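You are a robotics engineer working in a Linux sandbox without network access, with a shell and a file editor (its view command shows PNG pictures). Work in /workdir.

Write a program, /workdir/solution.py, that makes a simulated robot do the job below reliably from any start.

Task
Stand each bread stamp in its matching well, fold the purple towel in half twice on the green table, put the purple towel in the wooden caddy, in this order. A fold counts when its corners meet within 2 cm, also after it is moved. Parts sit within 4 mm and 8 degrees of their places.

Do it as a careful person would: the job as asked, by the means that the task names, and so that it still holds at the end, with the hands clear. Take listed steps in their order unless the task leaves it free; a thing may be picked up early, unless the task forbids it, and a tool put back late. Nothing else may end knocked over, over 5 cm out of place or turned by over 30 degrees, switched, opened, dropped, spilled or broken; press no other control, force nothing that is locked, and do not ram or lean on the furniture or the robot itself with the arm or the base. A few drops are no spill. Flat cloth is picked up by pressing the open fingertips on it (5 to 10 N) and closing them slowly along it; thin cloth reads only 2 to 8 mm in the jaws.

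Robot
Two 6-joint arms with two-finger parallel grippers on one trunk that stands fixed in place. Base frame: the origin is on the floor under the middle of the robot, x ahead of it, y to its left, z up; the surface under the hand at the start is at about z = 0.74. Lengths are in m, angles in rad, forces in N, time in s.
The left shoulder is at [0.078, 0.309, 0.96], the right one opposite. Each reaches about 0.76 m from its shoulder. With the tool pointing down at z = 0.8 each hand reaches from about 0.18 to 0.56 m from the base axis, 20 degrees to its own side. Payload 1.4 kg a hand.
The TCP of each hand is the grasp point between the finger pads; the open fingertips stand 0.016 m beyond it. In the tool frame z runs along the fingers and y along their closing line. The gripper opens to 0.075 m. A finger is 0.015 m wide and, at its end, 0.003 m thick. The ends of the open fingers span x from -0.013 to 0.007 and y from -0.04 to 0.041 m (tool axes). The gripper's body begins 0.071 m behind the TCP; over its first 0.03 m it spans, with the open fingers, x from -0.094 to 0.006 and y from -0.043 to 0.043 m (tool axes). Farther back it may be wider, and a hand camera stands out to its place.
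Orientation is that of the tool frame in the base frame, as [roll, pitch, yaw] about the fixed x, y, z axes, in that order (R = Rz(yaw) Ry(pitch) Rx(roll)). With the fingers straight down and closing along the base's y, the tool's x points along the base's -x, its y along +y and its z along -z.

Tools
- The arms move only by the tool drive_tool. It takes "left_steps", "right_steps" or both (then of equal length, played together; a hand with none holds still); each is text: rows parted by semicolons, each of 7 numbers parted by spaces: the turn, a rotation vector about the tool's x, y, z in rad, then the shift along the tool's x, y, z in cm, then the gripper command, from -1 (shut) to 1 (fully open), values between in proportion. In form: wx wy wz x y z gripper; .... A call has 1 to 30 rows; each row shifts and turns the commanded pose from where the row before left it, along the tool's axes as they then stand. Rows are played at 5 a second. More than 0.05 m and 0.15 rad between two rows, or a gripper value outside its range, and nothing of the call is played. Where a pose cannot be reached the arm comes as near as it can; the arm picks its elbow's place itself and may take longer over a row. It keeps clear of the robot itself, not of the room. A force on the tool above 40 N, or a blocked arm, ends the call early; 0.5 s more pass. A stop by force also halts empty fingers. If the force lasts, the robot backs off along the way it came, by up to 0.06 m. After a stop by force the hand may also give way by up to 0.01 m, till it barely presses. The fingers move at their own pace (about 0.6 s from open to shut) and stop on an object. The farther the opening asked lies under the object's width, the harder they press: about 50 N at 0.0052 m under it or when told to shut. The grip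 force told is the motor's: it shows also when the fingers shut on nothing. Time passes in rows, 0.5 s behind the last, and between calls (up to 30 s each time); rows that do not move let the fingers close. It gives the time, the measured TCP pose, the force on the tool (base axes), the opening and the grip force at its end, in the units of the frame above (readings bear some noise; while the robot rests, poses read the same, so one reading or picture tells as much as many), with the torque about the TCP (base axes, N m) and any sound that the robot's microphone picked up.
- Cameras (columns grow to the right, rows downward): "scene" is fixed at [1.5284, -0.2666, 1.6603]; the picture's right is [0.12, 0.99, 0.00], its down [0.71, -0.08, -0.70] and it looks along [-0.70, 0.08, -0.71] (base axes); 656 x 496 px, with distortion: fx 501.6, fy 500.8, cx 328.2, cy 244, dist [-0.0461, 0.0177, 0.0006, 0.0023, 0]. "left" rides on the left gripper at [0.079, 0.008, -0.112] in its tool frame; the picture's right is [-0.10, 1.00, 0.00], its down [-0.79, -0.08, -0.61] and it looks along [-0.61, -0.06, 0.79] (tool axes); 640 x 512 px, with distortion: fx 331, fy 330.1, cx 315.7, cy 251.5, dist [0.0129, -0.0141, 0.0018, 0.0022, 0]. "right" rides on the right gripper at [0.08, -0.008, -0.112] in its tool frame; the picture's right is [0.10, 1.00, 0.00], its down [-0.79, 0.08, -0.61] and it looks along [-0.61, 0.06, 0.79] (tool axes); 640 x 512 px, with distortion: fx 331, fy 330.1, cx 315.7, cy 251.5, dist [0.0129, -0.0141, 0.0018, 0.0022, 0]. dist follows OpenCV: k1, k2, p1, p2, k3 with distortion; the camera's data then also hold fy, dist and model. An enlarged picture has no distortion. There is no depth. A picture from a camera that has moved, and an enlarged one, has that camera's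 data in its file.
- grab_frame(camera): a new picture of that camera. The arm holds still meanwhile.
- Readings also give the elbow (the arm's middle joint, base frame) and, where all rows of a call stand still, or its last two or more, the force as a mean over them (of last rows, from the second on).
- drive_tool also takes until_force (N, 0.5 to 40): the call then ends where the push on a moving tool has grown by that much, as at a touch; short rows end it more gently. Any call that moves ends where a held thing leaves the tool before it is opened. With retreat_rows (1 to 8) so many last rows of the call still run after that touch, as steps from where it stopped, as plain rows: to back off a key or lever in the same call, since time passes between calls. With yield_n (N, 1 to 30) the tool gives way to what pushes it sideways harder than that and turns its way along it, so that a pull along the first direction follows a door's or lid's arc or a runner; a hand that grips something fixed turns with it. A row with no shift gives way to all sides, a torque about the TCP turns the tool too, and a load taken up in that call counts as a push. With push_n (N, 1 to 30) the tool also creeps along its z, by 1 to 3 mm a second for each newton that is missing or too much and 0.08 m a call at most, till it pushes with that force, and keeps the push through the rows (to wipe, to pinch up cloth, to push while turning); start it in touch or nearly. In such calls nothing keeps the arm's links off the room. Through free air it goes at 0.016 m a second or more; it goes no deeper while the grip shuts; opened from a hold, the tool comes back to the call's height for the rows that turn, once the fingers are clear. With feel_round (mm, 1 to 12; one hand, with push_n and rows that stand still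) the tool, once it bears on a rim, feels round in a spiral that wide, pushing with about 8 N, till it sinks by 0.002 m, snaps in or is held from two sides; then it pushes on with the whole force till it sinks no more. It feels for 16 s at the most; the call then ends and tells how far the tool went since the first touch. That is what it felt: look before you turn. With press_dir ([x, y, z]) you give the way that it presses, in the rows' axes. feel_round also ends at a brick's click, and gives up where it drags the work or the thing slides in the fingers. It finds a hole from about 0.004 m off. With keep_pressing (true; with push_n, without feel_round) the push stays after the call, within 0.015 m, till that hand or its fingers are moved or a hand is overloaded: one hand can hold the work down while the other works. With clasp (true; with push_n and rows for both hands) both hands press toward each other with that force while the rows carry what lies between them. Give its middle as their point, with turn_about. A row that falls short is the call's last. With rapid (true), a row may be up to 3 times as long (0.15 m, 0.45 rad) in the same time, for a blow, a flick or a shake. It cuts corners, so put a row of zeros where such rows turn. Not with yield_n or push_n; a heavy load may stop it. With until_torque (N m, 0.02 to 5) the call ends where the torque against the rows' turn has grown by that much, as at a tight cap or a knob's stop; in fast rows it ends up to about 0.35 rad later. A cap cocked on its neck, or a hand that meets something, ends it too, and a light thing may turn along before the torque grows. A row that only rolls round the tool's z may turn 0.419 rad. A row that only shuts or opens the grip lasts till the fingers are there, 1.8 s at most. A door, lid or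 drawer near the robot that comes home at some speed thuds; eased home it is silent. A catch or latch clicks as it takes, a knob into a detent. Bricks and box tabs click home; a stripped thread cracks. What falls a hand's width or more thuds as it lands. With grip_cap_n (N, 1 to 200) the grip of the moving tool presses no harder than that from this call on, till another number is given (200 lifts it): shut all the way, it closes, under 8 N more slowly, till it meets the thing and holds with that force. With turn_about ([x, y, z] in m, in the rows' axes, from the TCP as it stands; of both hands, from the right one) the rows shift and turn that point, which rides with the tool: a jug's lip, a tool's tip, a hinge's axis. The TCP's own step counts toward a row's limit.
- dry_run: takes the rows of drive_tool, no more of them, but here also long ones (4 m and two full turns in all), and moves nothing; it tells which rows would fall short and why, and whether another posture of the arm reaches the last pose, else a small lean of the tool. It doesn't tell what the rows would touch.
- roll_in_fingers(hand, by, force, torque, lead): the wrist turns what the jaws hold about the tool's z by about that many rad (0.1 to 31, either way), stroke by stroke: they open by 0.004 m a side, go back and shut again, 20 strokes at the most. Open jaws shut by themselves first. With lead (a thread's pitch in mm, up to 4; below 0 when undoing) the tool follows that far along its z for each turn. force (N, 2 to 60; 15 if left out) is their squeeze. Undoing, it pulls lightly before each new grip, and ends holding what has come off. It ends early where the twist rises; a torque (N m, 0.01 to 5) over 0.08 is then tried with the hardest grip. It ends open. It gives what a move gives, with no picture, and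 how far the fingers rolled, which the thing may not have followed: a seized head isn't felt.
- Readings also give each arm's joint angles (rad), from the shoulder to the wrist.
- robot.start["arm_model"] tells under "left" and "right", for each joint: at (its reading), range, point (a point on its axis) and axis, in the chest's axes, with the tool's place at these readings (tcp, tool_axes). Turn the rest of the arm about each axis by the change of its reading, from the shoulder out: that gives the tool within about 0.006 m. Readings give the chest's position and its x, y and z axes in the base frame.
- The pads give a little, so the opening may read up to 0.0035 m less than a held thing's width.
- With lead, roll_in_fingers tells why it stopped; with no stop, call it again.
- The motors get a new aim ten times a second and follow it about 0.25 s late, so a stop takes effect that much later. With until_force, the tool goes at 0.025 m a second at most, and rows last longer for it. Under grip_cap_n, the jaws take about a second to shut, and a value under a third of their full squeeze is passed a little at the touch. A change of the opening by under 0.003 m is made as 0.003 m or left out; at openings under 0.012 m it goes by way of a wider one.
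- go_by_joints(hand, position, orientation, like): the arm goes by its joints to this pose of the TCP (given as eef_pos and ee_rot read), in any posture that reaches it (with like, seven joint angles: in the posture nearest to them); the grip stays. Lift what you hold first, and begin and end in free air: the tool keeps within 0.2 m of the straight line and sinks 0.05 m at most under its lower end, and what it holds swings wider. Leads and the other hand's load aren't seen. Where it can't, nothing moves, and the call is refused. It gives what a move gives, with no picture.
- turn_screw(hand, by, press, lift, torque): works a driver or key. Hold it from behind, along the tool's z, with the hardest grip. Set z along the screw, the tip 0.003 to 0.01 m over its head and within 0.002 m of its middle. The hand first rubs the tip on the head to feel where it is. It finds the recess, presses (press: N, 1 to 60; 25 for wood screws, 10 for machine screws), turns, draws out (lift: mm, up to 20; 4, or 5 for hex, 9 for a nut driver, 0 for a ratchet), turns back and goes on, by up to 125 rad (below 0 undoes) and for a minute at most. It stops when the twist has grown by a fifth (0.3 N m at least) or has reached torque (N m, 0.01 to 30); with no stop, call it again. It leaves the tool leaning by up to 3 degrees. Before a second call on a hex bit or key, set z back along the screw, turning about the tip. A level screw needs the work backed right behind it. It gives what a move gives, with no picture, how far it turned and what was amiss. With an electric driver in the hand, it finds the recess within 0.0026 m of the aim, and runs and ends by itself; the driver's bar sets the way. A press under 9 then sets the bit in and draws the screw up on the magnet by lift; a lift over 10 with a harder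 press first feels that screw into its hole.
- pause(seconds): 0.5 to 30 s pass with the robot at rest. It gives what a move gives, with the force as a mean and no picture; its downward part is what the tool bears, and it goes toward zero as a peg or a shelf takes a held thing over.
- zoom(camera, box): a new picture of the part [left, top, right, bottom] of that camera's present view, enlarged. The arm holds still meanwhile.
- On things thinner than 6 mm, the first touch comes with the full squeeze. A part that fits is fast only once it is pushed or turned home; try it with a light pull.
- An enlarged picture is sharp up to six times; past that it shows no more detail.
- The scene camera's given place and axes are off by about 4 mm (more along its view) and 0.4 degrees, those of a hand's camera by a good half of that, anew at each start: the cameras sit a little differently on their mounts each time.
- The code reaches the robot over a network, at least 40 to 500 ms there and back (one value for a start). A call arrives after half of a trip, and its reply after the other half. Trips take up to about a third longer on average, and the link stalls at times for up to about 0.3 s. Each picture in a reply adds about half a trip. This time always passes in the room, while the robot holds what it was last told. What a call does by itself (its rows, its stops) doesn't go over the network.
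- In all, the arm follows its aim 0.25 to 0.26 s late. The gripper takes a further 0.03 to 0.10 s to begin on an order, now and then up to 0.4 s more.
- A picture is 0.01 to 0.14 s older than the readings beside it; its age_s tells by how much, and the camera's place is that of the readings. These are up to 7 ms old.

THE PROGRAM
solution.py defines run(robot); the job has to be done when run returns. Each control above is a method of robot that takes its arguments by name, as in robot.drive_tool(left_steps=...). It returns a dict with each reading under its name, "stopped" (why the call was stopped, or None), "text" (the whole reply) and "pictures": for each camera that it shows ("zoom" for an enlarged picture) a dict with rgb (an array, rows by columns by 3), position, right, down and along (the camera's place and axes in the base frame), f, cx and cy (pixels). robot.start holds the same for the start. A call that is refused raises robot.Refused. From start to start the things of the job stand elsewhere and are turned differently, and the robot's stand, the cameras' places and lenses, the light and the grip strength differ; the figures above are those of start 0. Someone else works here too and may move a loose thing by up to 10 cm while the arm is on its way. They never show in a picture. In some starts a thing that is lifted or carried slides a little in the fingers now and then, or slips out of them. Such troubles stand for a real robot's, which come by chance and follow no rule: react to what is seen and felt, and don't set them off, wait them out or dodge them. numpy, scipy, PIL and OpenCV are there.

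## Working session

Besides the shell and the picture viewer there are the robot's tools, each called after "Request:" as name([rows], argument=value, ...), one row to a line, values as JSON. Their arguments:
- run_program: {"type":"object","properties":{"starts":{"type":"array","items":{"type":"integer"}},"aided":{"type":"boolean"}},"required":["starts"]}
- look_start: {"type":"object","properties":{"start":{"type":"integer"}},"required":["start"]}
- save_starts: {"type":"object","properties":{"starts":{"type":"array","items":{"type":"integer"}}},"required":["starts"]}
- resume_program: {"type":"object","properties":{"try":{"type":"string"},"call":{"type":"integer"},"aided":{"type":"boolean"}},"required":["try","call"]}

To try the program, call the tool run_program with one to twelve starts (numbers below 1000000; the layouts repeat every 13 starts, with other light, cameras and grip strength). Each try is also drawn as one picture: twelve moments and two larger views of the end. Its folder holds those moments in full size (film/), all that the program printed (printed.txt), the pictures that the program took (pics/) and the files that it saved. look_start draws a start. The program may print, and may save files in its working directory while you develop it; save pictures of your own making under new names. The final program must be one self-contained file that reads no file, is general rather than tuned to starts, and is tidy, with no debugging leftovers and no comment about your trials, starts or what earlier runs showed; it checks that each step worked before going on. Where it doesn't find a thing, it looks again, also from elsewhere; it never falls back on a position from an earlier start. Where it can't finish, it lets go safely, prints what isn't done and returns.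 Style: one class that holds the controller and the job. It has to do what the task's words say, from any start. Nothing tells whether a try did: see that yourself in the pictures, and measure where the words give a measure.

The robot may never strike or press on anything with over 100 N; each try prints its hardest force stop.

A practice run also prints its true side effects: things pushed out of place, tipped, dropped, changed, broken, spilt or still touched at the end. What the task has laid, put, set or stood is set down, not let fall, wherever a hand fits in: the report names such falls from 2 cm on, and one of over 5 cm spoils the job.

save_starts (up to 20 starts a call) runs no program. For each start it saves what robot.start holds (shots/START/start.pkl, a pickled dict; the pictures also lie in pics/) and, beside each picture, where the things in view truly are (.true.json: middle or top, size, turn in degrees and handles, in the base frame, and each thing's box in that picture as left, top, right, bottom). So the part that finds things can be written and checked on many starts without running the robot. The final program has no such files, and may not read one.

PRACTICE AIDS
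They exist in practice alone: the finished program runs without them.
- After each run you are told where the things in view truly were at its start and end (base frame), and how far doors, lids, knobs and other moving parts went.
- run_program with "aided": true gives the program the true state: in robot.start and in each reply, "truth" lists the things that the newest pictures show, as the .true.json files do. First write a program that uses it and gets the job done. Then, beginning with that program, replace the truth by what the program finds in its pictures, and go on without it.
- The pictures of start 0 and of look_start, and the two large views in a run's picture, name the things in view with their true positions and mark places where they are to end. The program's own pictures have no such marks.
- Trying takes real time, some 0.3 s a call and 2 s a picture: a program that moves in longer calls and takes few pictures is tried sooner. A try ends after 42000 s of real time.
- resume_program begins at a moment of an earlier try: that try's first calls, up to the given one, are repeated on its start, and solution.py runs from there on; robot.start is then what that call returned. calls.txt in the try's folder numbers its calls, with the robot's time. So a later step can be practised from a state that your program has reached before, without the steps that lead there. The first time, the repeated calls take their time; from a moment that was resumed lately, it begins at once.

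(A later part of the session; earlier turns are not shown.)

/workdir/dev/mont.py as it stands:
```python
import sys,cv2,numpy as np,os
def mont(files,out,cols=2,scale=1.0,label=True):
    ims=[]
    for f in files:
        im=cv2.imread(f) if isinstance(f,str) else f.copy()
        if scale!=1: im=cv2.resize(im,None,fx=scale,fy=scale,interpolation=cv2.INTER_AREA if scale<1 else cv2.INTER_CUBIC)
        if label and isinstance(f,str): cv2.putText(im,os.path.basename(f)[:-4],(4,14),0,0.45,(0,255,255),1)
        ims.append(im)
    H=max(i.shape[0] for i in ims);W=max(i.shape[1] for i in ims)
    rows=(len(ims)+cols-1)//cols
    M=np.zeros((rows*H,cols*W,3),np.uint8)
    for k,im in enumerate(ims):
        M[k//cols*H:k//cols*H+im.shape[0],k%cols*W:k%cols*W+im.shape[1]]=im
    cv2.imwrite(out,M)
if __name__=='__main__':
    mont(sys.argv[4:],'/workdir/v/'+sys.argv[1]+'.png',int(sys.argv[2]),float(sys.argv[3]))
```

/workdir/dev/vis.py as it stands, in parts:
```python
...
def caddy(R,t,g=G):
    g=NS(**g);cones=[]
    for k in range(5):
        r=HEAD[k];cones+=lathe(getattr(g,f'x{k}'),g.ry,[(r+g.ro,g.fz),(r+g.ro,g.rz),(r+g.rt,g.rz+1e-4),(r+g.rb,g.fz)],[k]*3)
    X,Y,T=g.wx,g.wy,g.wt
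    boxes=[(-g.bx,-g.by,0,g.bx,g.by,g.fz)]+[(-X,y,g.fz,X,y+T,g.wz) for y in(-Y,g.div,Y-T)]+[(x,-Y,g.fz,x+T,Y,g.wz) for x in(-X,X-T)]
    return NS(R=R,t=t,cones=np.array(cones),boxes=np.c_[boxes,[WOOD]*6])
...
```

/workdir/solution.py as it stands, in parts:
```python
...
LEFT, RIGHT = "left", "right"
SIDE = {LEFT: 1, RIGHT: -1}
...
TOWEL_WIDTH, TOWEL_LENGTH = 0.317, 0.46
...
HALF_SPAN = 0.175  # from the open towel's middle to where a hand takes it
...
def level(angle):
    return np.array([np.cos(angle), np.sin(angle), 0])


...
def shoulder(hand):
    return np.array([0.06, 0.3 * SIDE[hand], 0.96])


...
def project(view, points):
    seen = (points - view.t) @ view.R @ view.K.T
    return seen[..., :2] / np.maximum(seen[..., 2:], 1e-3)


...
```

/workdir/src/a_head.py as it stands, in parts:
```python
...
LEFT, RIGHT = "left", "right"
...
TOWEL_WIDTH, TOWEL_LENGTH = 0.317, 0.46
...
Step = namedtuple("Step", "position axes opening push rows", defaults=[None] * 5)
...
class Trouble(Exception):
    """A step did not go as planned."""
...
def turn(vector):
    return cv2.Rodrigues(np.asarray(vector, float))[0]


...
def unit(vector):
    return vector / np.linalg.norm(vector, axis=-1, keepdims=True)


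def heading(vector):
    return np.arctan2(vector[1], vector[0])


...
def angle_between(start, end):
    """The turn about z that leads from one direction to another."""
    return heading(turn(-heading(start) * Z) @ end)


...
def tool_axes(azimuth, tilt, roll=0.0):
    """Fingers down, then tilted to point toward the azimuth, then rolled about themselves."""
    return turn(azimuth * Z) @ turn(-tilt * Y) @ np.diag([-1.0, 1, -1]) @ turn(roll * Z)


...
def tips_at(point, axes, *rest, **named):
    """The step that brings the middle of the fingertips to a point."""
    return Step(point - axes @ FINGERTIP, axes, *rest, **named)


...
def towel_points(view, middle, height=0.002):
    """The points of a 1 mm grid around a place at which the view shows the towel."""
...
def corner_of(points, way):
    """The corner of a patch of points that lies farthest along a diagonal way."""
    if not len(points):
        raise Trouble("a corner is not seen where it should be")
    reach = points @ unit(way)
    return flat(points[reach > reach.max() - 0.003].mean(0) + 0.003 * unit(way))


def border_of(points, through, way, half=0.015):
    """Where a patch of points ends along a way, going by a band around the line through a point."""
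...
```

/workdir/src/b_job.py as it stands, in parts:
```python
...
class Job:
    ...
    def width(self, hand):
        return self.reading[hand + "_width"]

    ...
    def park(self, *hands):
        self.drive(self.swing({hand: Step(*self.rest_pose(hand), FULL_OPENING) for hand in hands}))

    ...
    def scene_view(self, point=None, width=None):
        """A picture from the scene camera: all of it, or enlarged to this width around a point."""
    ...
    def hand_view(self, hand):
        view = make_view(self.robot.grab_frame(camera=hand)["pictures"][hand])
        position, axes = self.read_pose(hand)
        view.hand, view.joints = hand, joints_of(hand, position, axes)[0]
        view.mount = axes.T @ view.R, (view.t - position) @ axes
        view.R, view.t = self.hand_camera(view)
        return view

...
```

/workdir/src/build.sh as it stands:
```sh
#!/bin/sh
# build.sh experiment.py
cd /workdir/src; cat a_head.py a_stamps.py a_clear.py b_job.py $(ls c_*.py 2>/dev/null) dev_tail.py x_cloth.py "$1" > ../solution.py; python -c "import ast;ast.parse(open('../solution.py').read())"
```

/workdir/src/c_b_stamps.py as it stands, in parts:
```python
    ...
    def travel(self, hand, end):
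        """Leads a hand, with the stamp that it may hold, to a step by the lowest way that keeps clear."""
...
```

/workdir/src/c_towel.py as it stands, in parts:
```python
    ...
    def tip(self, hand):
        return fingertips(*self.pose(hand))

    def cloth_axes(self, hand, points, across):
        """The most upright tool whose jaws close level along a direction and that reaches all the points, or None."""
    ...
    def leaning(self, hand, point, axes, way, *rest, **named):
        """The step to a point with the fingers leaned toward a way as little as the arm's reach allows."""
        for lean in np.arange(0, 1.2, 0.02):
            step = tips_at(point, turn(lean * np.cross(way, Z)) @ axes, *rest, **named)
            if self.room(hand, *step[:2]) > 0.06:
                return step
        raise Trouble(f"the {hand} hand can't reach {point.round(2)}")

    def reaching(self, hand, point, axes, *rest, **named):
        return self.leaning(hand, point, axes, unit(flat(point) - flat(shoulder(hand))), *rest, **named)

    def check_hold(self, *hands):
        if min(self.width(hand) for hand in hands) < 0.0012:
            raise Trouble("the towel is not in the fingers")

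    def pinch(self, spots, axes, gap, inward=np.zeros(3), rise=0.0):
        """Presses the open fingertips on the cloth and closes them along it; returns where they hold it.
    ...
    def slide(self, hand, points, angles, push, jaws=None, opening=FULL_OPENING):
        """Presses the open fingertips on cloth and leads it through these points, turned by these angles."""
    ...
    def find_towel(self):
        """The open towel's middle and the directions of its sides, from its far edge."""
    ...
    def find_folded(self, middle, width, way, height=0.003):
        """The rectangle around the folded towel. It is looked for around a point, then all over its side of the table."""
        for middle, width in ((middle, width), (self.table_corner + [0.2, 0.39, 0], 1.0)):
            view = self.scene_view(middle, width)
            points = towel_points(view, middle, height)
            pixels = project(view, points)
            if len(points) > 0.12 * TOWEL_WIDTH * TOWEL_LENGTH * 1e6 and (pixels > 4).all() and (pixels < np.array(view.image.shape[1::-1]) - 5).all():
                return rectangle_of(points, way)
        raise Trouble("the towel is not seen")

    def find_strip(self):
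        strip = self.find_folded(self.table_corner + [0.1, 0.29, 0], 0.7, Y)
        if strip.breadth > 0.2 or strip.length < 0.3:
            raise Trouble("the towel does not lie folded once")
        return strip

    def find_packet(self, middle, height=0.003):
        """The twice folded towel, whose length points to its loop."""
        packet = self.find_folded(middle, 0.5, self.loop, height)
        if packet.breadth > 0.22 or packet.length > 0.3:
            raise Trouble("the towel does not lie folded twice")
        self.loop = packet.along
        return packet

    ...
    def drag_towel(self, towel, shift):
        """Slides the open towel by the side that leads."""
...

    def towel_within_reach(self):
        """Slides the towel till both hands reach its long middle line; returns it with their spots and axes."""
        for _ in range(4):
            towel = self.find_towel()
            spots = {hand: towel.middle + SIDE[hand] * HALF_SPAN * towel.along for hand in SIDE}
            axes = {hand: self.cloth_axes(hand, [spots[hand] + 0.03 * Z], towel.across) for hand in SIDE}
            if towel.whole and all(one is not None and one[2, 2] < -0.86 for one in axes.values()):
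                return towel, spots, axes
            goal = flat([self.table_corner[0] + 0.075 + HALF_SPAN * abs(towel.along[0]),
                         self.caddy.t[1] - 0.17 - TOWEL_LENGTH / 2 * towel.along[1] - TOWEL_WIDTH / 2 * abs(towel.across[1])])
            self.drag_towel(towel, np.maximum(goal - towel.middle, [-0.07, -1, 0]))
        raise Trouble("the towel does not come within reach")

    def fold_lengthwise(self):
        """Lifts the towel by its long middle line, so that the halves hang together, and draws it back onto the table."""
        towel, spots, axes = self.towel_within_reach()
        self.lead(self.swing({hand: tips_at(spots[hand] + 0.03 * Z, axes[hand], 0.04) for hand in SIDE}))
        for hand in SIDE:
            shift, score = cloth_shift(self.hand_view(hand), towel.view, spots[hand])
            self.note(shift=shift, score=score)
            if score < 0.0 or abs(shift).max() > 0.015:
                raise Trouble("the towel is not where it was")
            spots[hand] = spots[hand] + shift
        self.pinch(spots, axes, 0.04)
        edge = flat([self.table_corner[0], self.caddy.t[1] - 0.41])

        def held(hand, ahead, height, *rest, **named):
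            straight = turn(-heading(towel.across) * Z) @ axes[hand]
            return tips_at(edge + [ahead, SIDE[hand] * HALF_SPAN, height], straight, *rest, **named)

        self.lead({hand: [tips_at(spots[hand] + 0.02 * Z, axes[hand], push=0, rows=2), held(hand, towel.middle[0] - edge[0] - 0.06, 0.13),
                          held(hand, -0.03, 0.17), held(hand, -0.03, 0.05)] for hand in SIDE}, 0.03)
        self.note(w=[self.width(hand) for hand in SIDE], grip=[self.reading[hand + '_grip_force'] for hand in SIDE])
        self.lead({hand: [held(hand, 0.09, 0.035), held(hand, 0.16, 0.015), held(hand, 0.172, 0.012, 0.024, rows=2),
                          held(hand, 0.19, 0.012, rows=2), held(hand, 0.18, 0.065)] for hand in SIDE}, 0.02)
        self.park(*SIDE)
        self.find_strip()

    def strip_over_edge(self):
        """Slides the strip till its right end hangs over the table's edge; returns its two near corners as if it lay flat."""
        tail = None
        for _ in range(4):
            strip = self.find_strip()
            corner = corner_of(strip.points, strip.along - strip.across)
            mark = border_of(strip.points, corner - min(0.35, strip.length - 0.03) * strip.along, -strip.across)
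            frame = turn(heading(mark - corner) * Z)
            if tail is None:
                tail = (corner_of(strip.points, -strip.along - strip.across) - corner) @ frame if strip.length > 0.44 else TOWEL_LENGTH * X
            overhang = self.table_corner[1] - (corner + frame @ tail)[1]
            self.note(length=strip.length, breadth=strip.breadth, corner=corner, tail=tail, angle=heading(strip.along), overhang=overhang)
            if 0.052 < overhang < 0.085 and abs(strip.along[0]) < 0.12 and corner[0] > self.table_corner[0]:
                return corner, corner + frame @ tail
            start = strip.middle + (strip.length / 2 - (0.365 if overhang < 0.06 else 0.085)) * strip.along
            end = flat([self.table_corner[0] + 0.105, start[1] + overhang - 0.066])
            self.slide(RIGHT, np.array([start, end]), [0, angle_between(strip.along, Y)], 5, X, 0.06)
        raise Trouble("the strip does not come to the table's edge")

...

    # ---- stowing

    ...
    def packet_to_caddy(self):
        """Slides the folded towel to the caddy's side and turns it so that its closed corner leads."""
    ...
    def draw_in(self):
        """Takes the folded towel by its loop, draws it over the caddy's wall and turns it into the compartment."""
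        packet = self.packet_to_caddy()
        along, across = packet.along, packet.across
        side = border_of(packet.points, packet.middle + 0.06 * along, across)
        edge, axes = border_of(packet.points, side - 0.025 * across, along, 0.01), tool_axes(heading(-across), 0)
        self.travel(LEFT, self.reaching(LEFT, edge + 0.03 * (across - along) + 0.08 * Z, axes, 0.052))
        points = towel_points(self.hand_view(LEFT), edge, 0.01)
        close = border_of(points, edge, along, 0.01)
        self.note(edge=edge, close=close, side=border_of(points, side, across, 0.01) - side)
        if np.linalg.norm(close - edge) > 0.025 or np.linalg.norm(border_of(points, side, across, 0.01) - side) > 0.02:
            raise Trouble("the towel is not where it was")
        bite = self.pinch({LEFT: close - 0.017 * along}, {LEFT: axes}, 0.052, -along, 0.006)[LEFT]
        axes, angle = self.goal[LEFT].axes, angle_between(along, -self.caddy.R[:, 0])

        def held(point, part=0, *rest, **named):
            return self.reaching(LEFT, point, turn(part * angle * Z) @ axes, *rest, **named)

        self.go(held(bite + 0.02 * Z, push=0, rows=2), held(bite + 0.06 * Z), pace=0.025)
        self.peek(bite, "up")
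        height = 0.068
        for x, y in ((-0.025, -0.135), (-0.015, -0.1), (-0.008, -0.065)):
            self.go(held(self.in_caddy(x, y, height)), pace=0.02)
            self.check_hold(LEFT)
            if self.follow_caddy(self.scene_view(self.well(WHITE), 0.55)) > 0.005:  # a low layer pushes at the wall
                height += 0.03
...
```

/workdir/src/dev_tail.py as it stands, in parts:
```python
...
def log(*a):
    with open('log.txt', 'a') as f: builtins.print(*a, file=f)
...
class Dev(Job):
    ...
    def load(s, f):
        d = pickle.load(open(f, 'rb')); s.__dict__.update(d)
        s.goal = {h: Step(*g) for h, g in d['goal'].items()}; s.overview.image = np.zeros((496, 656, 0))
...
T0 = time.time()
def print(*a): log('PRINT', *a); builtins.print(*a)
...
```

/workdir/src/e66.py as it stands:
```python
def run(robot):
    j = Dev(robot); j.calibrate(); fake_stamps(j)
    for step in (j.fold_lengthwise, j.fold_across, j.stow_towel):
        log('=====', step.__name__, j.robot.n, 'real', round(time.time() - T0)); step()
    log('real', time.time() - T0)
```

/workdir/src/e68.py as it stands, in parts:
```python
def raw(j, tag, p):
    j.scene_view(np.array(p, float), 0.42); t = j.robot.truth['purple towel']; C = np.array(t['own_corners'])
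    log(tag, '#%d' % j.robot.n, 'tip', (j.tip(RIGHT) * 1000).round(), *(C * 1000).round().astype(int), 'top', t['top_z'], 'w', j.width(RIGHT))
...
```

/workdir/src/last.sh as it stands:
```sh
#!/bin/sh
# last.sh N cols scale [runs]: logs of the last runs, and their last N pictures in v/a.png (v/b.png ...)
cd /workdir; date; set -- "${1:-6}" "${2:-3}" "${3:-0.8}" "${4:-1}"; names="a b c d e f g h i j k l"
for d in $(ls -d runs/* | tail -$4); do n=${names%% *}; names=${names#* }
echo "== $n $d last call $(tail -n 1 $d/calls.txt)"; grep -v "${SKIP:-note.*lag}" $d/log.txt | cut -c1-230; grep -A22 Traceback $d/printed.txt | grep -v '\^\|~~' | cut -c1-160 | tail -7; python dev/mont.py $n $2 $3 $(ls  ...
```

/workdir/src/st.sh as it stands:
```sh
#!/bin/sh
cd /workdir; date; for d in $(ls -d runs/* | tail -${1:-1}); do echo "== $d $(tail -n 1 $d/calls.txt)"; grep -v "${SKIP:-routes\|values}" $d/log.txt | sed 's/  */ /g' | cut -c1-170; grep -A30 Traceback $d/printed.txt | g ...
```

```bash
cd /workdir; cat runs/088_start1/log.txt | cut -c1-250; python dev/mont.py a 3 0.8 $(ls runs/088_start1/pics/*zoom.png | tail -9)
```

```text
pinched #1 tip [ 373. -180.  740.] [ 335 -156  768] [ 327 -149  776] [ 301 -546  688] [ 301 -540  689] top 0.782 w 0.0036
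up #3 tip [ 356. -323.  878.] [ 319 -303  902] [ 307 -303  917] [ 307 -541  677] [ 307 -536  678] top 0.917 w 0.0034
over #5 tip [ 358. -428.  864.] [ 318 -413  890] [ 313 -417  909] [ 307 -539  677] [ 307 -535  677] top 0.909 w 0.0034
down #7 tip [ 356. -494.  800.] [ 316 -479  828] [ 312 -483  846] [ 307 -540  676] [ 307 -534  677] top 0.846 w 0.0034
near #9 tip [ 359. -523.  774.] [ 317 -509  802] [ 312 -514  820] [ 308 -540  675] [ 308 -531  676] top 0.82 w 0.0034
laid #11 tip [ 359. -553.  749.] [ 319 -536  776] [ 313 -538  793] [ 314 -542  653] [ 313 -537  655] top 0.793 w 0.0034
open #13 tip [ 359. -554.  748.] [ 312 -591  730] [ 299 -596  711] [ 316 -547  652] [ 315 -538  654] top 0.786 w 0.0395
off #15 tip [ 358. -566.  837.] [ 294 -546  667] [ 287 -543  662] [ 312 -539  637] [ 310 -536  641] top 0.761 w 0.0395
parked #17 tip [ 247. -428. 1044.] [ 294 -546  667] [ 287 -543  662] [ 312 -540  637] [ 310 -531  641] top 0.761 w 0.0749
real 444.81612610816956
```

View /workdir/v/a.png

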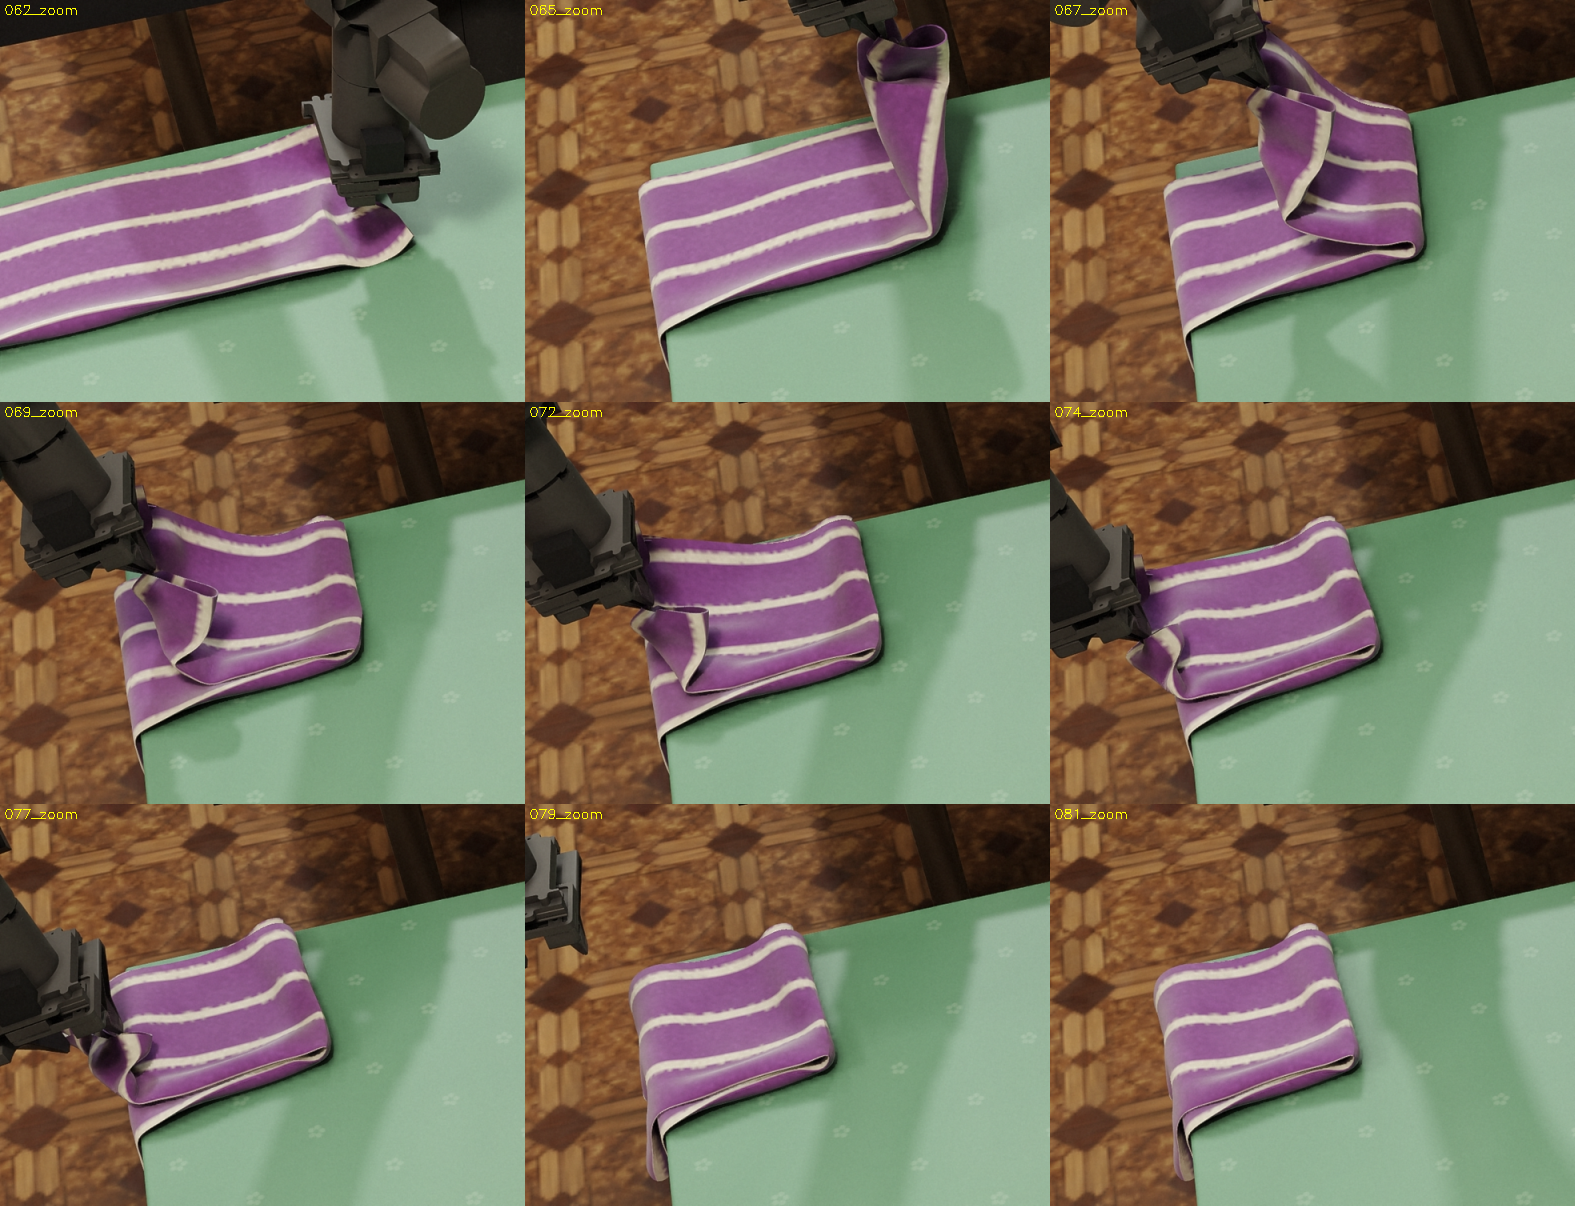

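```bash
cd /workdir; python - <<'EOF'
s = open('src/c_towel.py').read()
a = s.index("    def strip_over_edge(self):"); b = s.index("    # ---- stowing")
new = '''    def strip_within_reach(self):
        """Slides the strip, if need be, till it lies along the table's near edge; returns its two near corners."""
        goal = self.table_corner + [0.1, 0.31, 0]
        for _ in range(4):
            strip = self.find_strip()
            corner, tail = (corner_of(strip.points, side * strip.along - strip.across) for side in (1, -1))
            middle = strip.middle + (strip.length - TOWEL_LENGTH) / 2 * strip.along
            self.note(length=strip.length, breadth=strip.breadth, corner=corner, tail=tail, angle=heading(strip.along), miss=middle - goal)
            if strip.length > 0.44 and abs(strip.along[0]) < 0.15 and (abs(middle - goal) < [0.025, 0.06, 1]).all():
                return corner, tail
            lead = 0.12 * np.sign((goal - middle)[1])
            self.slide(RIGHT, np.array([middle + lead * strip.along, goal + lead * Y]), [0, angle_between(strip.along, Y)], 5, X, 0.06)
        raise Trouble("the strip does not come to its place")

    def fold_across(self):
        """Lays the strip's left end on the right one and slides both past the table's edge, where the pinched hem falls open."""
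        corner, tail = self.strip_within_reach()
        along = unit(corner - tail)
        across = np.cross(along, Z)
        axes = tool_axes(heading(across), 0)
        self.travel(RIGHT, tips_at(corner + 0.03 * across - 0.014 * along + 0.08 * Z, axes, 0.048))
        points = towel_points(self.hand_view(RIGHT), corner, 0.003)
        close = corner_of(points, along - across)
        if np.linalg.norm(close - corner) > 0.015:
            raise Trouble("the towel is not where it was")
        bite = self.pinch({RIGHT: border_of(points, close + 0.072 * across, along) - 0.014 * along}, {RIGHT: axes}, 0.048, -along, 0.004)[RIGHT]
        end = bite + tail - corner + (2 * (close - bite) @ along - ALONG) * along - ACROSS * across
        self.note(corner=corner, close=close, bite=bite, tail=tail, end=end)
        self.lay_end(bite, end, along)

    def lay_end(self, bite, end, along):
        across, span = np.cross(along, Z), (bite - end) @ along

        def laid(back, height, lean, *rest, **named):
            return self.leaning(RIGHT, end + back * along + height * Z, turn(lean * across) @ tool_axes(heading(across), 0.1), X, *rest, **named)

        self.lead({RIGHT: [tips_at(bite + 0.02 * Z, tool_axes(heading(across), 0), push=0, rows=2), laid(span - 0.05, 0.08, 0), laid(span - 0.14, 0.14, 0.1),
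                           laid(0.13, 0.125, 0.2), laid(0.06, 0.07, 0.2), laid(0.01, 0.035, 0.17, rows=2)]}, 0.025)
        self.check_hold(RIGHT)
        self.raw('near', end)
        target = end
        end = end + (end + 0.01 * along - self.tip(RIGHT)) * [1, 1, 0]
        self.note(trail=end - target, z=self.tip(RIGHT)[2])
        self.lead({RIGHT: [laid(0, 0.015, 0.1, rows=2), laid(0, 0.006, 0.1, push=4, rows=3)]})
        self.raw('laid', end)
        edge = (self.table_corner[1] - end[1]) / along[1]
        self.lead({RIGHT: [laid(edge - 0.002, 0.006, 0.1)]}, 0.02)
        self.raw('edge', end + edge * along)
        self.lead({RIGHT: [laid(edge - 0.022, 0.004, 0.15, push=0, rows=3)]})
        self.raw('beyond', end + edge * along)
        self.lead({RIGHT: [Step(opening=0.04, rows=2), Step(rows=2), laid(edge - 0.032, 0.1, 0)]})
        self.park(RIGHT)
        self.raw('off', end + edge * along)
        self.loop = along
        self.find_packet(end + (edge + 0.08) * along)

'''
open('src/c_towel.py', 'w').write(s[:a] + new + s[b:])
open('src/dev_tail.py', 'a').write('''ALONG, ACROSS = 0.012, 0.0
def _raw(j, tag, p):
    if not getattr(j, 'verbose', 0): return
    j.scene_view(np.array(p, float) + 0.08 * Y, 0.42); t = j.robot.truth['purple towel']; C = np.array(t['own_corners'])
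    log(tag, '#%d' % j.robot.n, 'tip', (j.tip(RIGHT) * 1000).round(), *(C * 1000).round().astype(int), 'top', t['top_z'], 'w', j.width(RIGHT))
Dev.raw = _raw
''')
EOF
cat > src/e69.py <<'EOF'
def run(robot):
    j = Dev(robot); j.load('/workdir/runs/087_start1/031_state.pkl'); j.verbose = 1
    j.fold_across()
    j.packet_to_caddy()
    log('real', time.time() - T0)
EOF
sh src/build.sh e69.py
```

```text
(no output)
```

Request:
resume_program(try="087_start1", call=31, aided=true)

```text
start 1: the program crashed; ended at 122 s after 20 calls; force stops 0; side effects: none; picture: runs/089_start1/film.png
truly, at the start (base frame, m): wooden caddy middle [0.47, 0.19, 0.755], turned 90.0 degrees; smallest bread stamp middle [0.485, 0.365, 0.796], turned 10.0 degrees; small bread stamp middle [0.645, 0.518, 0.755], turned 162.0 degrees; medium bread stamp middle [0.356, 0.4, 0.796], turned 90.0 degrees; large bread stamp middle [0.46, 0.422, 0.796], turned 12.0 degrees; largest bread stamp middle [0.56, 0.421, 0.796], turned -45.0 degrees; purple towel middle [0.446, -0.283, 0.741], its own corners [[0.595, -0.039, 0.741], [0.278, -0.057, 0.742], [0.301, -0.518, 0.741], [0.618, -0.5, 0.741]], 100% lying open; green table top [0.67, 0.07, 0.74], turned 90.0 degrees; wooden caddy top [0.47, 0.154, 0.748], turned 90.0 degrees; stamp board middle [0.49, 0.4, 0.745], turned 90.0 degrees
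truly, at the end (base frame, m): wooden caddy middle [0.47, 0.19, 0.755], turned 90.0 degrees; smallest bread stamp middle [0.485, 0.365, 0.796], turned 10.0 degrees; small bread stamp middle [0.645, 0.518, 0.755], turned 162.0 degrees; medium bread stamp middle [0.356, 0.4, 0.796], turned 90.0 degrees; large bread stamp middle [0.46, 0.422, 0.796], turned 12.0 degrees; largest bread stamp middle [0.56, 0.421, 0.796], turned -45.0 degrees; purple towel middle [0.36, -0.478, 0.736], its own corners [[0.303, -0.549, 0.675], [0.293, -0.547, 0.671], [0.283, -0.541, 0.691], [0.284, -0.536, 0.693]], 22% lying open; green table top [0.67, 0.07, 0.74], turned 90.0 degrees; wooden caddy top [0.47, 0.154, 0.748], turned 90.0 degrees; stamp board middle [0.49, 0.4, 0.745], turned 90.0 degrees
truly, parts that move: noodle machine crank turns from 0 (shut) to 360 (open) degrees: -0 at the start, -0 to -0 on the way, -0 at the end
Traceback (most recent call last):
  File "solution.py", line 1643, in run
    j.fold_across()
    ~~~~~~~~~~~~~^^
  File "solution.py", line 1433, in fold_across
    self.lay_end(bite, end, along)
    ~~~~~~~~~~~~^^^^^^^^^^^^^^^^^^
  File "solution.py", line 1459, in lay_end
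    self.find_packet(end + (edge + 0.08) * along)
    ~~~~~~~~~~~~~~~~^^^^^^^^^^^^^^^^^^^^^^^^^^^^^
  File "solution.py", line 1350, in find_packet
    raise Trouble("the towel does not lie folded twice")
<run_path>.Trouble: the towel does not lie folded twice
```

```bash
cd /workdir; SKIP='routes\|lag' sh src/last.sh 9 3 0.8
```

```text
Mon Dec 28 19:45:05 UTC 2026
== a runs/089_start1 last call 51 121.2 s zoom
TOWEL seen #1 [[0.292, 0.012, 0.741], [0.284, 0.007, 0.743], [0.285, -0.453, 0.743], [0.283, -0.445, 0.741]] 1-0, 2-3 [-8 -5  2] [ 2 -8  2] top 0.756 open 0.52
  note #1 length 0.471 breadth 0.163 corner [0.2857 0.0047 0.74  ] tail [ 0.2867 -0.455   0.74  ] angle 1.5708 miss [-0.0105  0.001   0.    ]
  note #4 misses [[-0.0018  0.      0.    ]]
  note #8 off [[ 0.0043 -0.0049  0.    ]] w [0.0034] grip [34.4]
  note #8 corner [0.2857 0.0047 0.74  ] close [0.2879 0.0083 0.74  ] bite [ 0.3625 -0.0401  0.74  ] tail [ 0.2867 -0.455   0.74  ] end [ 0.3633 -0.4148  0.74  ]
near #10 tip [ 360. -404.  774.] [ 319 -388  799] [ 319 -382  816] [ 285 -452  743] [ 283 -445  741] top 0.816 w 0.0034
  note #10 trail [ 0.0031 -0.0012  0.    ] z 0.7741
laid #12 tip [ 366. -418.  743.] [ 324 -400  770] [ 323 -394  785] [ 283 -448  743] [ 282 -442  741] top 0.788 w 0.0034
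edge #14 tip [ 363. -527.  744.] [ 322 -508  770] [ 322 -502  786] [ 280 -553  733] [ 279 -546  734] top 0.787 w 0.0034
beyond #16 tip [ 365. -555.  745.] [ 325 -536  769] [ 324 -530  785] [ 282 -546  695] [ 283 -539  695] top 0.789 w 0.0034
off #19 tip [ 247. -426. 1044.] [ 303 -549  675] [ 293 -547  671] [ 283 -541  691] [ 284 -536  693] top 0.763 w 0.0749
TOWEL seen #20 at [ 0.284 -0.536  0.693] loop,closed,up [ -9  21 -18] [ -9  11 -22] [-5  0 -2] max 29 top 0.763 open 0.22
  File "solution.py", line 1433, in fold_across
    self.lay_end(bite, end, along)
  File "solution.py", line 1459, in lay_end
    self.find_packet(end + (edge + 0.08) * along)
  File "solution.py", line 1350, in find_packet
    raise Trouble("the towel does not lie folded twice")
<run_path>.Trouble: the towel does not lie folded twice
```

View /workdir/v/a.png

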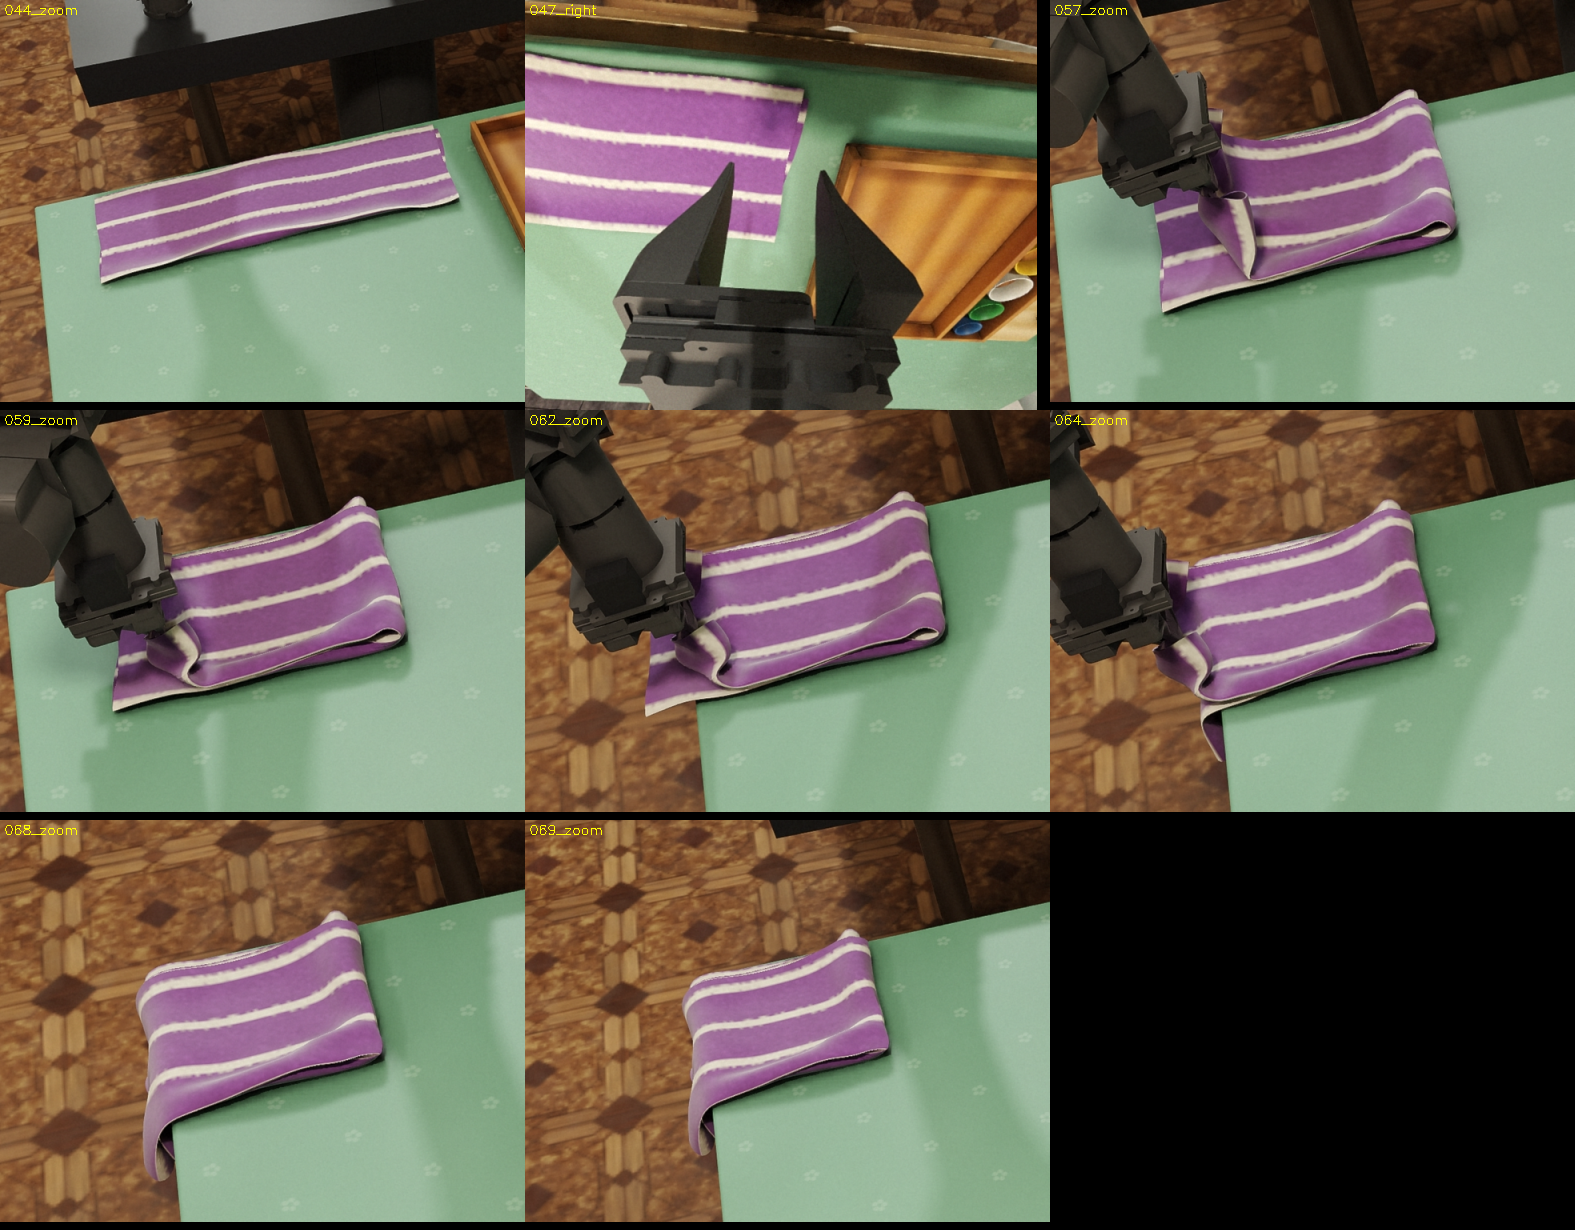

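```bash
cd /workdir; python - <<'EOF'
s = open('src/c_towel.py').read()
def rep(a, b, n=1):
    global s
    assert s.count(a) >= 1, a
    s = s.replace(a, b)
rep("""            points = towel_points(view, middle, height)
            pixels = project(view, points)
""", """            points = towel_points(view, middle, height)
            points = points[points[:, 1] > self.table_corner[1]]
            pixels = project(view, points)
""")
a = s.index("    def towel_within_reach(self):"); b = s.index("    def fold_lengthwise(self):")
s = s[:a] + '''    def middle_grips(self, towel, shift=0):
        """Where and how the hands would take the open towel's long middle line, and how far they have to lean for it."""
        spots = {hand: towel.middle + shift + SIDE[hand] * HALF_SPAN * towel.along for hand in SIDE}
        axes = {hand: self.cloth_axes(hand, [spots[hand] + 0.03 * Z], towel.across) for hand in SIDE}
        on_table = min(spot[0] for spot in spots.values()) > self.table_corner[0] + 0.045
        return spots, axes, max(np.arccos(-one[2, 2]) if one is not None and on_table else np.pi for one in axes.values())

    def towel_within_reach(self):
        """Slides the towel till both hands reach its long middle line; returns it with their spots and axes."""
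        for _ in range(4):
            towel = self.find_towel()
            spots, axes, lean = self.middle_grips(towel)
            self.note(lean=lean)
            if towel.whole and lean < 0.53:
                return towel, spots, axes
            aside = self.caddy.t[1] - 0.17 - TOWEL_LENGTH / 2 * towel.along[1] - TOWEL_WIDTH / 2 * abs(towel.across[1]) - towel.middle[1]
            shifts = [aside * Y + ahead * X for ahead in np.arange(-0.07, 0.071, 0.01)]
            self.drag_towel(towel, min(shifts, key=lambda shift: max(0.4, self.middle_grips(towel, shift)[2]) + 2 * abs(shift[0])))
        raise Trouble("the towel does not come within reach")

''' + s[b:]
rep("score < 0.0 or", "score < 0.7 or")
rep("return tips_at(edge + [ahead, SIDE[hand] * HALF_SPAN, height], straight, *rest, **named)",
    "return self.leaning(hand, edge + [ahead, SIDE[hand] * HALF_SPAN, height], straight, -Y, *rest, **named)")
rep("""        self.raw('near', end)
        target = end
        end = end + (end + 0.01 * along - self.tip(RIGHT)) * [1, 1, 0]
        self.note(trail=end - target, z=self.tip(RIGHT)[2])
""", """        self.raw('near', end)
""")
rep("""        self.raw('laid', end)
""", """        self.raw('laid', end)
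        self.note(miss=self.tip(RIGHT) - end)
""")
rep("""        edge, axes = border_of(packet.points, side - 0.025 * across, along, 0.01), tool_axes(heading(-across), 0)
""", """        edge = border_of(packet.points, side - 0.025 * across, along, 0.01)

        def facing(point, way):
            \"\"\"The hand's azimuth with the jaws along a way, as far as the wrist turns. Its bulk then keeps off the stamps.\"\"\"
            return max(heading(way) - 1.5 * np.pi + 2 * np.pi * (heading(way) < 0), heading(point - shoulder(LEFT)) - 1.85)

        axes = tool_axes(facing(edge, along), 0)
""")
rep("""        axes, angle = self.goal[LEFT].axes, angle_between(along, -self.caddy.R[:, 0])

        def held(point, part=0, *rest, **named):
            return self.reaching(LEFT, point, turn(part * angle * Z) @ axes, *rest, **named)
""", """        axes, angle = turn(-facing(edge, along) * Z) @ self.goal[LEFT].axes, angle_between(along, -self.caddy.R[:, 0])

        def held(point, part=0, *rest, **named):
            return self.reaching(LEFT, point, turn(facing(point, turn(part * angle * Z) @ along) * Z) @ axes, *rest, **named)
""")
open('src/c_towel.py', 'w').write(s)
d = open('src/dev_tail.py').read().replace("ALONG, ACROSS = 0.012, 0.0", "ALONG, ACROSS = -0.006, 0.012")
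open('src/dev_tail.py', 'w').write(d)
EOF
sh src/build.sh e66.py; python - <<'EOF'
import numpy as np
exec(open('/workdir/solution.py').read())
for th in (0.58, 1.57, 1.7):
    along = level(np.pi/2+th); across=np.cross(along, Z); print(heading(-across), heading(along) - 1.5*np.pi + 2*np.pi*(heading(along)<0))
EOF
```

```text
-2.561592653589793 -2.561592653589793
-1.571592653589793 -1.5715926535897928
-1.4415926535897932 -1.4415926535897938
```

```bash
cd /workdir; sed -i 's/return max(heading(way) - 1.5 \* np.pi + 2 \* np.pi \* (heading(way) < 0), /return max(heading(np.cross(Z, way)), /' src/c_towel.py; grep -n "np.cross(Z, way))" src/c_towel.py; sh src/build.sh e66.py
```

```text
279:            return max(heading(np.cross(Z, way)), heading(point - shoulder(LEFT)) - 1.85)
```

Request:
run_program(starts=[3,1], aided=true)

```text
start 3: the program crashed; ended at 65 s after 31 calls; force stops 0; side effects: bc towel is still touched; picture: runs/090_start3/film.png
truly, at the start (base frame, m): wooden caddy middle [0.52, 0.24, 0.755], turned 90.0 degrees; smallest bread stamp middle [0.529, 0.481, 0.796], turned -83.0 degrees; small bread stamp middle [0.684, 0.419, 0.796], turned -176.0 degrees; medium bread stamp middle [0.406, 0.456, 0.796], turned 90.0 degrees; large bread stamp middle [0.476, 0.455, 0.796], turned 90.0 degrees; largest bread stamp middle [0.604, 0.455, 0.796], turned 90.0 degrees; purple towel middle [0.464, -0.297, 0.737], its own corners [[0.656, -0.088, 0.741], [0.342, -0.045, 0.742], [0.288, -0.501, 0.713], [0.589, -0.495, 0.679]], 95% lying open; green table top [0.72, 0.12, 0.74], turned 90.0 degrees; wooden caddy top [0.52, 0.204, 0.748], turned 90.0 degrees; stamp board middle [0.54, 0.455, 0.745], turned 90.0 degrees
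truly, at the end (base frame, m): wooden caddy middle [0.52, 0.24, 0.755], turned 90.0 degrees; smallest bread stamp middle [0.529, 0.481, 0.796], turned -83.0 degrees; small bread stamp middle [0.684, 0.419, 0.796], turned -176.0 degrees; medium bread stamp middle [0.406, 0.456, 0.796], turned 90.0 degrees; large bread stamp middle [0.476, 0.455, 0.796], turned 90.0 degrees; largest bread stamp middle [0.604, 0.455, 0.796], turned 90.0 degrees; purple towel middle [0.457, -0.169, 0.741], its own corners [[0.647, 0.032, 0.741], [0.372, 0.087, 0.742], [0.3, -0.361, 0.705], [0.548, -0.419, 0.741]], 90% lying open; green table top [0.72, 0.12, 0.74], turned 90.0 degrees; wooden caddy top [0.52, 0.204, 0.748], turned 90.0 degrees
Traceback (most recent call last):
  File "solution.py", line 1656, in run
    log('=====', step.__name__, j.robot.n, 'real', round(time.time() - T0)); step()
                                                                             ~~~~^^
  File "solution.py", line 1405, in fold_lengthwise
    self.lead({hand: [tips_at(spots[hand] + 0.02 * Z, axes[hand], push=0, rows=2), held(hand, towel.middle[0] - edge[0] - 0.06, 0.13),
                                                                                   ~~~~^^^^^^^^^^^^^^^^^^^^^^^^^^^^^^^^^^^^^^^^^^^^^^
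  File "solution.py", line 1403, in held
    return self.leaning(hand, edge + [ahead, SIDE[hand] * HALF_SPAN, height], straight, -Y, *rest, **named)
           ~~~~~~~~~~~~^^^^^^^^^^^^^^^^^^^^^^^^^^^^^^^^^^^^^^^^^^^^^^^^^^^^^^^^^^^^^^^^^^^^^^^^^^^^^^^^^^^^
  File "solution.py", line 1240, in leaning
    raise Trouble(f"the {hand} hand can't reach {point.round(2)}")
<run_path>.Trouble: the left hand can't reach [0.4  0.   0.87]

start 1: the program ran to its end; ended at 183 s after 76 calls; force stops 0; side effects: none; picture: runs/090_start1/film.png
truly, at the start (base frame, m): wooden caddy middle [0.47, 0.19, 0.755], turned 90.0 degrees; smallest bread stamp middle [0.485, 0.365, 0.796], turned 10.0 degrees; small bread stamp middle [0.645, 0.518, 0.755], turned 162.0 degrees; medium bread stamp middle [0.356, 0.4, 0.796], turned 90.0 degrees; large bread stamp middle [0.46, 0.422, 0.796], turned 12.0 degrees; largest bread stamp middle [0.56, 0.421, 0.796], turned -45.0 degrees; purple towel middle [0.446, -0.283, 0.741], its own corners [[0.595, -0.039, 0.741], [0.278, -0.057, 0.742], [0.301, -0.518, 0.741], [0.618, -0.5, 0.741]], 100% lying open; green table top [0.67, 0.07, 0.74], turned 90.0 degrees; wooden caddy top [0.47, 0.154, 0.748], turned 90.0 degrees; stamp board middle [0.49, 0.4, 0.745], turned 90.0 degrees
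truly, at the end (base frame, m): wooden caddy middle [0.47, 0.19, 0.755], turned 90.0 degrees; smallest bread stamp middle [0.485, 0.365, 0.796], turned 10.0 degrees; small bread stamp middle [0.645, 0.518, 0.755], turned 162.0 degrees; medium bread stamp middle [0.356, 0.4, 0.796], turned 90.0 degrees; large bread stamp middle [0.46, 0.422, 0.796], turned 12.0 degrees; largest bread stamp middle [0.56, 0.421, 0.796], turned -45.0 degrees; purple towel middle [0.475, 0.152, 0.753], its own corners [[0.578, 0.084, 0.754], [0.568, 0.072, 0.752], [0.585, 0.078, 0.751], [0.583, 0.075, 0.749]], 26% lying open; green table top [0.67, 0.07, 0.74], turned 90.0 degrees; wooden caddy top [0.47, 0.154, 0.748], turned 90.0 degrees; stamp board middle [0.49, 0.4, 0.745], turned 90.0 degrees
truly, parts that move: noodle machine crank turns from 0 (shut) to 360 (open) degrees: -0 at the start, -0 to -0 on the way, -0 at the end
```

```bash
cd /workdir; SKIP='routes\|lag\|misses\|^ \[\|CAL\|jaws\|widths' sh src/st.sh 2
```

```text
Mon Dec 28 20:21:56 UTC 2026
== runs/090_start1 76 182.2 s zoom
===== fold_lengthwise 20 real 90
TOWEL flat #21 [[0.595, -0.039, 0.741], [0.278, -0.057, 0.742], [0.301, -0.518, 0.741], [0.618, -0.5, 0.741]] 1-0, 2-3 [-317 -18 1] [-317 -18 0] top 0.742 open 1.0
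 found [ 0.45 -0.2797 0.74 ] [ 0.448 -0.2785 0.7413] 0.053017397049629565 True
 note #21 lean 0.35
 note #23 shift [-0.004 -0.004 0. ] score 0.9225000143051147
 note #24 shift [-0.001 0.005 0. ] score 0.9039999842643738
 note #28 off [[-0.0001 -0.0001 0. ]
 note #29 w [0.0021 0.0021] grip [34.4 34.2]
TOWEL seen #32 [[0.294, 0.014, 0.741], [0.286, 0.008, 0.744], [0.288, -0.451, 0.743], [0.286, -0.444, 0.741]] 1-0, 2-3 [-8 -6 3] [ 2 -7 2] top 0.756 open 0.52
===== fold_across 32 real 245
TOWEL seen #33 [[0.294, 0.014, 0.741], [0.286, 0.008, 0.744], [0.288, -0.451, 0.743], [0.286, -0.444, 0.741]] 1-0, 2-3 [-8 -6 3] [ 2 -7 2] top 0.756 open 0.52
 note #33 length 0.4713 breadth 0.1625 corner [0.2882 0.0051 0.74 ] tail [ 0.2891 -0.4535 0.74 ] angle 1.5731 miss [-0.0078 0.0021 0. ]
 note #40 off [[ 0.003 -0.0057 0. ]] w [0.0029] grip [34.]
 note #40 corner [0.2882 0.0051 0.74 ] close [0.2904 0.0099 0.74 ] bite [ 0.3644 -0.038 0.74 ] tail [ 0.2891 -0.4535 0.74 ] end [ 0.3532 -0.3945 0.74 ]
 note #42 miss [ 0.0049 -0.0032 0.0099]
TOWEL seen #47 at [ 0.286 -0.535 0.678] loop,closed,up [-30 14 25] [-20 -3 26] [-5 0 -2] max 42 top 0.769 open 0.22
===== stow_towel 47 real 505
TOWEL seen #48 at [ 0.286 -0.535 0.678] loop,closed,up [-30 14 25] [-20 -3 26] [-5 0 -2] max 42 top 0.769 open 0.22
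 note #48 length 0.168 breadth 0.183 miss [-0.0712 -0.3727 0. ] angle 0.5855
TOWEL seen #52 at [ 0.436 -0.243 0.741] loop,closed,up [12 9 5] [15 -6 3] [-2 0 2] max 18 top 0.768 open 0.27
 note #52 length 0.2527 breadth 0.1683 miss [0.0022 0.0018 0. ] angle -0.0951
 note #54 edge [0.3915 0.0149 0.74 ] close [0.3977 0.0072 0.74 ] side [-0.0004 -0.0003 0. ]
 note #59 off [[ 0.0084 -0.0051 0. ]] w [0.0109] grip [30.6]
TOWEL up #61 at [ 0.426 -0.241 0.741] loop,closed,up [11 9 5] [16 -5 3] [-2 0 2] max 18 top 0.813 open 0.24
 note #63 caddy_share 0.8577 moved [ 0.0001 -0. 0. ] shift [0 0] score 0.859000027179718
 note #65 caddy_share 0.8251 moved [ 0.0001 -0. 0. ] shift [0 0] score 0.8328999876976013
 note #67 caddy_share 0.7758 moved [ 0.0001 -0. 0. ] shift [0 0] score 0.7888000011444092
TOWEL turned #69 at [0.576 0.063 0.749] loop,closed,up [ 4 10 5] [14 -3 3] [-3 2 2] max 17 top 0.785 open 0.25
TOWEL seen #72 at [0.576 0.063 0.749] loop,closed,up [4 9 5] [14 -3 3] [-3 2 2] max 17 top 0.781 open 0.26
 note #72 length 0.2456 breadth 0.1646 miss [ 0.0033 -0.0037 0. ] angle 0.1216
TOWEL seen #76 at [0.583 0.075 0.749] loop,closed,up [5 9 5] [15 -3 3] [-2 3 2] max 18 top 0.78 open 0.26
 note #76 length 0.248 breadth 0.1659 miss [ 0.0032 -0.001 0. ] angle 0.0325
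real 907.2839224338531
== runs/090_start3 31 64.7 s drive_tool
===== fold_lengthwise 20 real 84
TOWEL flat #21 [[0.656, -0.088, 0.741], [0.342, -0.045, 0.742], [0.288, -0.501, 0.713], [0.589, -0.495, 0.679]] 1-0, 2-3 [-314 43 1] [-301 -6 34] top 0.745 open 0.95
 found [ 0.4765 -0.3035 0.74 ] [ 0.4688 -0.2823 0.7188] -0.09768340553777521 False
 note #21 lean 0.75
TOWEL flat #25 [[0.663, 0.029, 0.741], [0.352, 0.092, 0.742], [0.307, -0.357, 0.684], [0.568, -0.423, 0.741]] 1-0, 2-3 [-311 63 1] [-261 66 -57] top 0.745 open 1.0
 found [ 0.4601 -0.1665 0.74 ] [ 0.4725 -0.1648 0.727 ] -0.20286697215723845 True
 note #25 lean 0.0
 note #27 shift [-0.003 -0. 0. ] score 0.9376999735832214
 note #28 shift [0.001 0.002 0. ] score 0.9318000078201294
 note #31 off [[ 0.0012 -0.0029 0. ]
  File "solution.py", line 1405, in fold_lengthwise
    self.lead({hand: [tips_at(spots[hand] + 0.02 * Z, axes[hand], push=0, rows=2), held(hand, towel.middle[0] - edge[0] - 0.06, 0.13),
  File "solution.py", line 1403, in held
    return self.leaning(hand, edge + [ahead, SIDE[hand] * HALF_SPAN, height], straight, -Y, *rest, **named)
  File "solution.py", line 1240, in leaning
    raise Trouble(f"the {hand} hand can't reach {point.round(2)}")
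<run_path>.Trouble: the left hand can't reach [0.4  0.   0.87]
```

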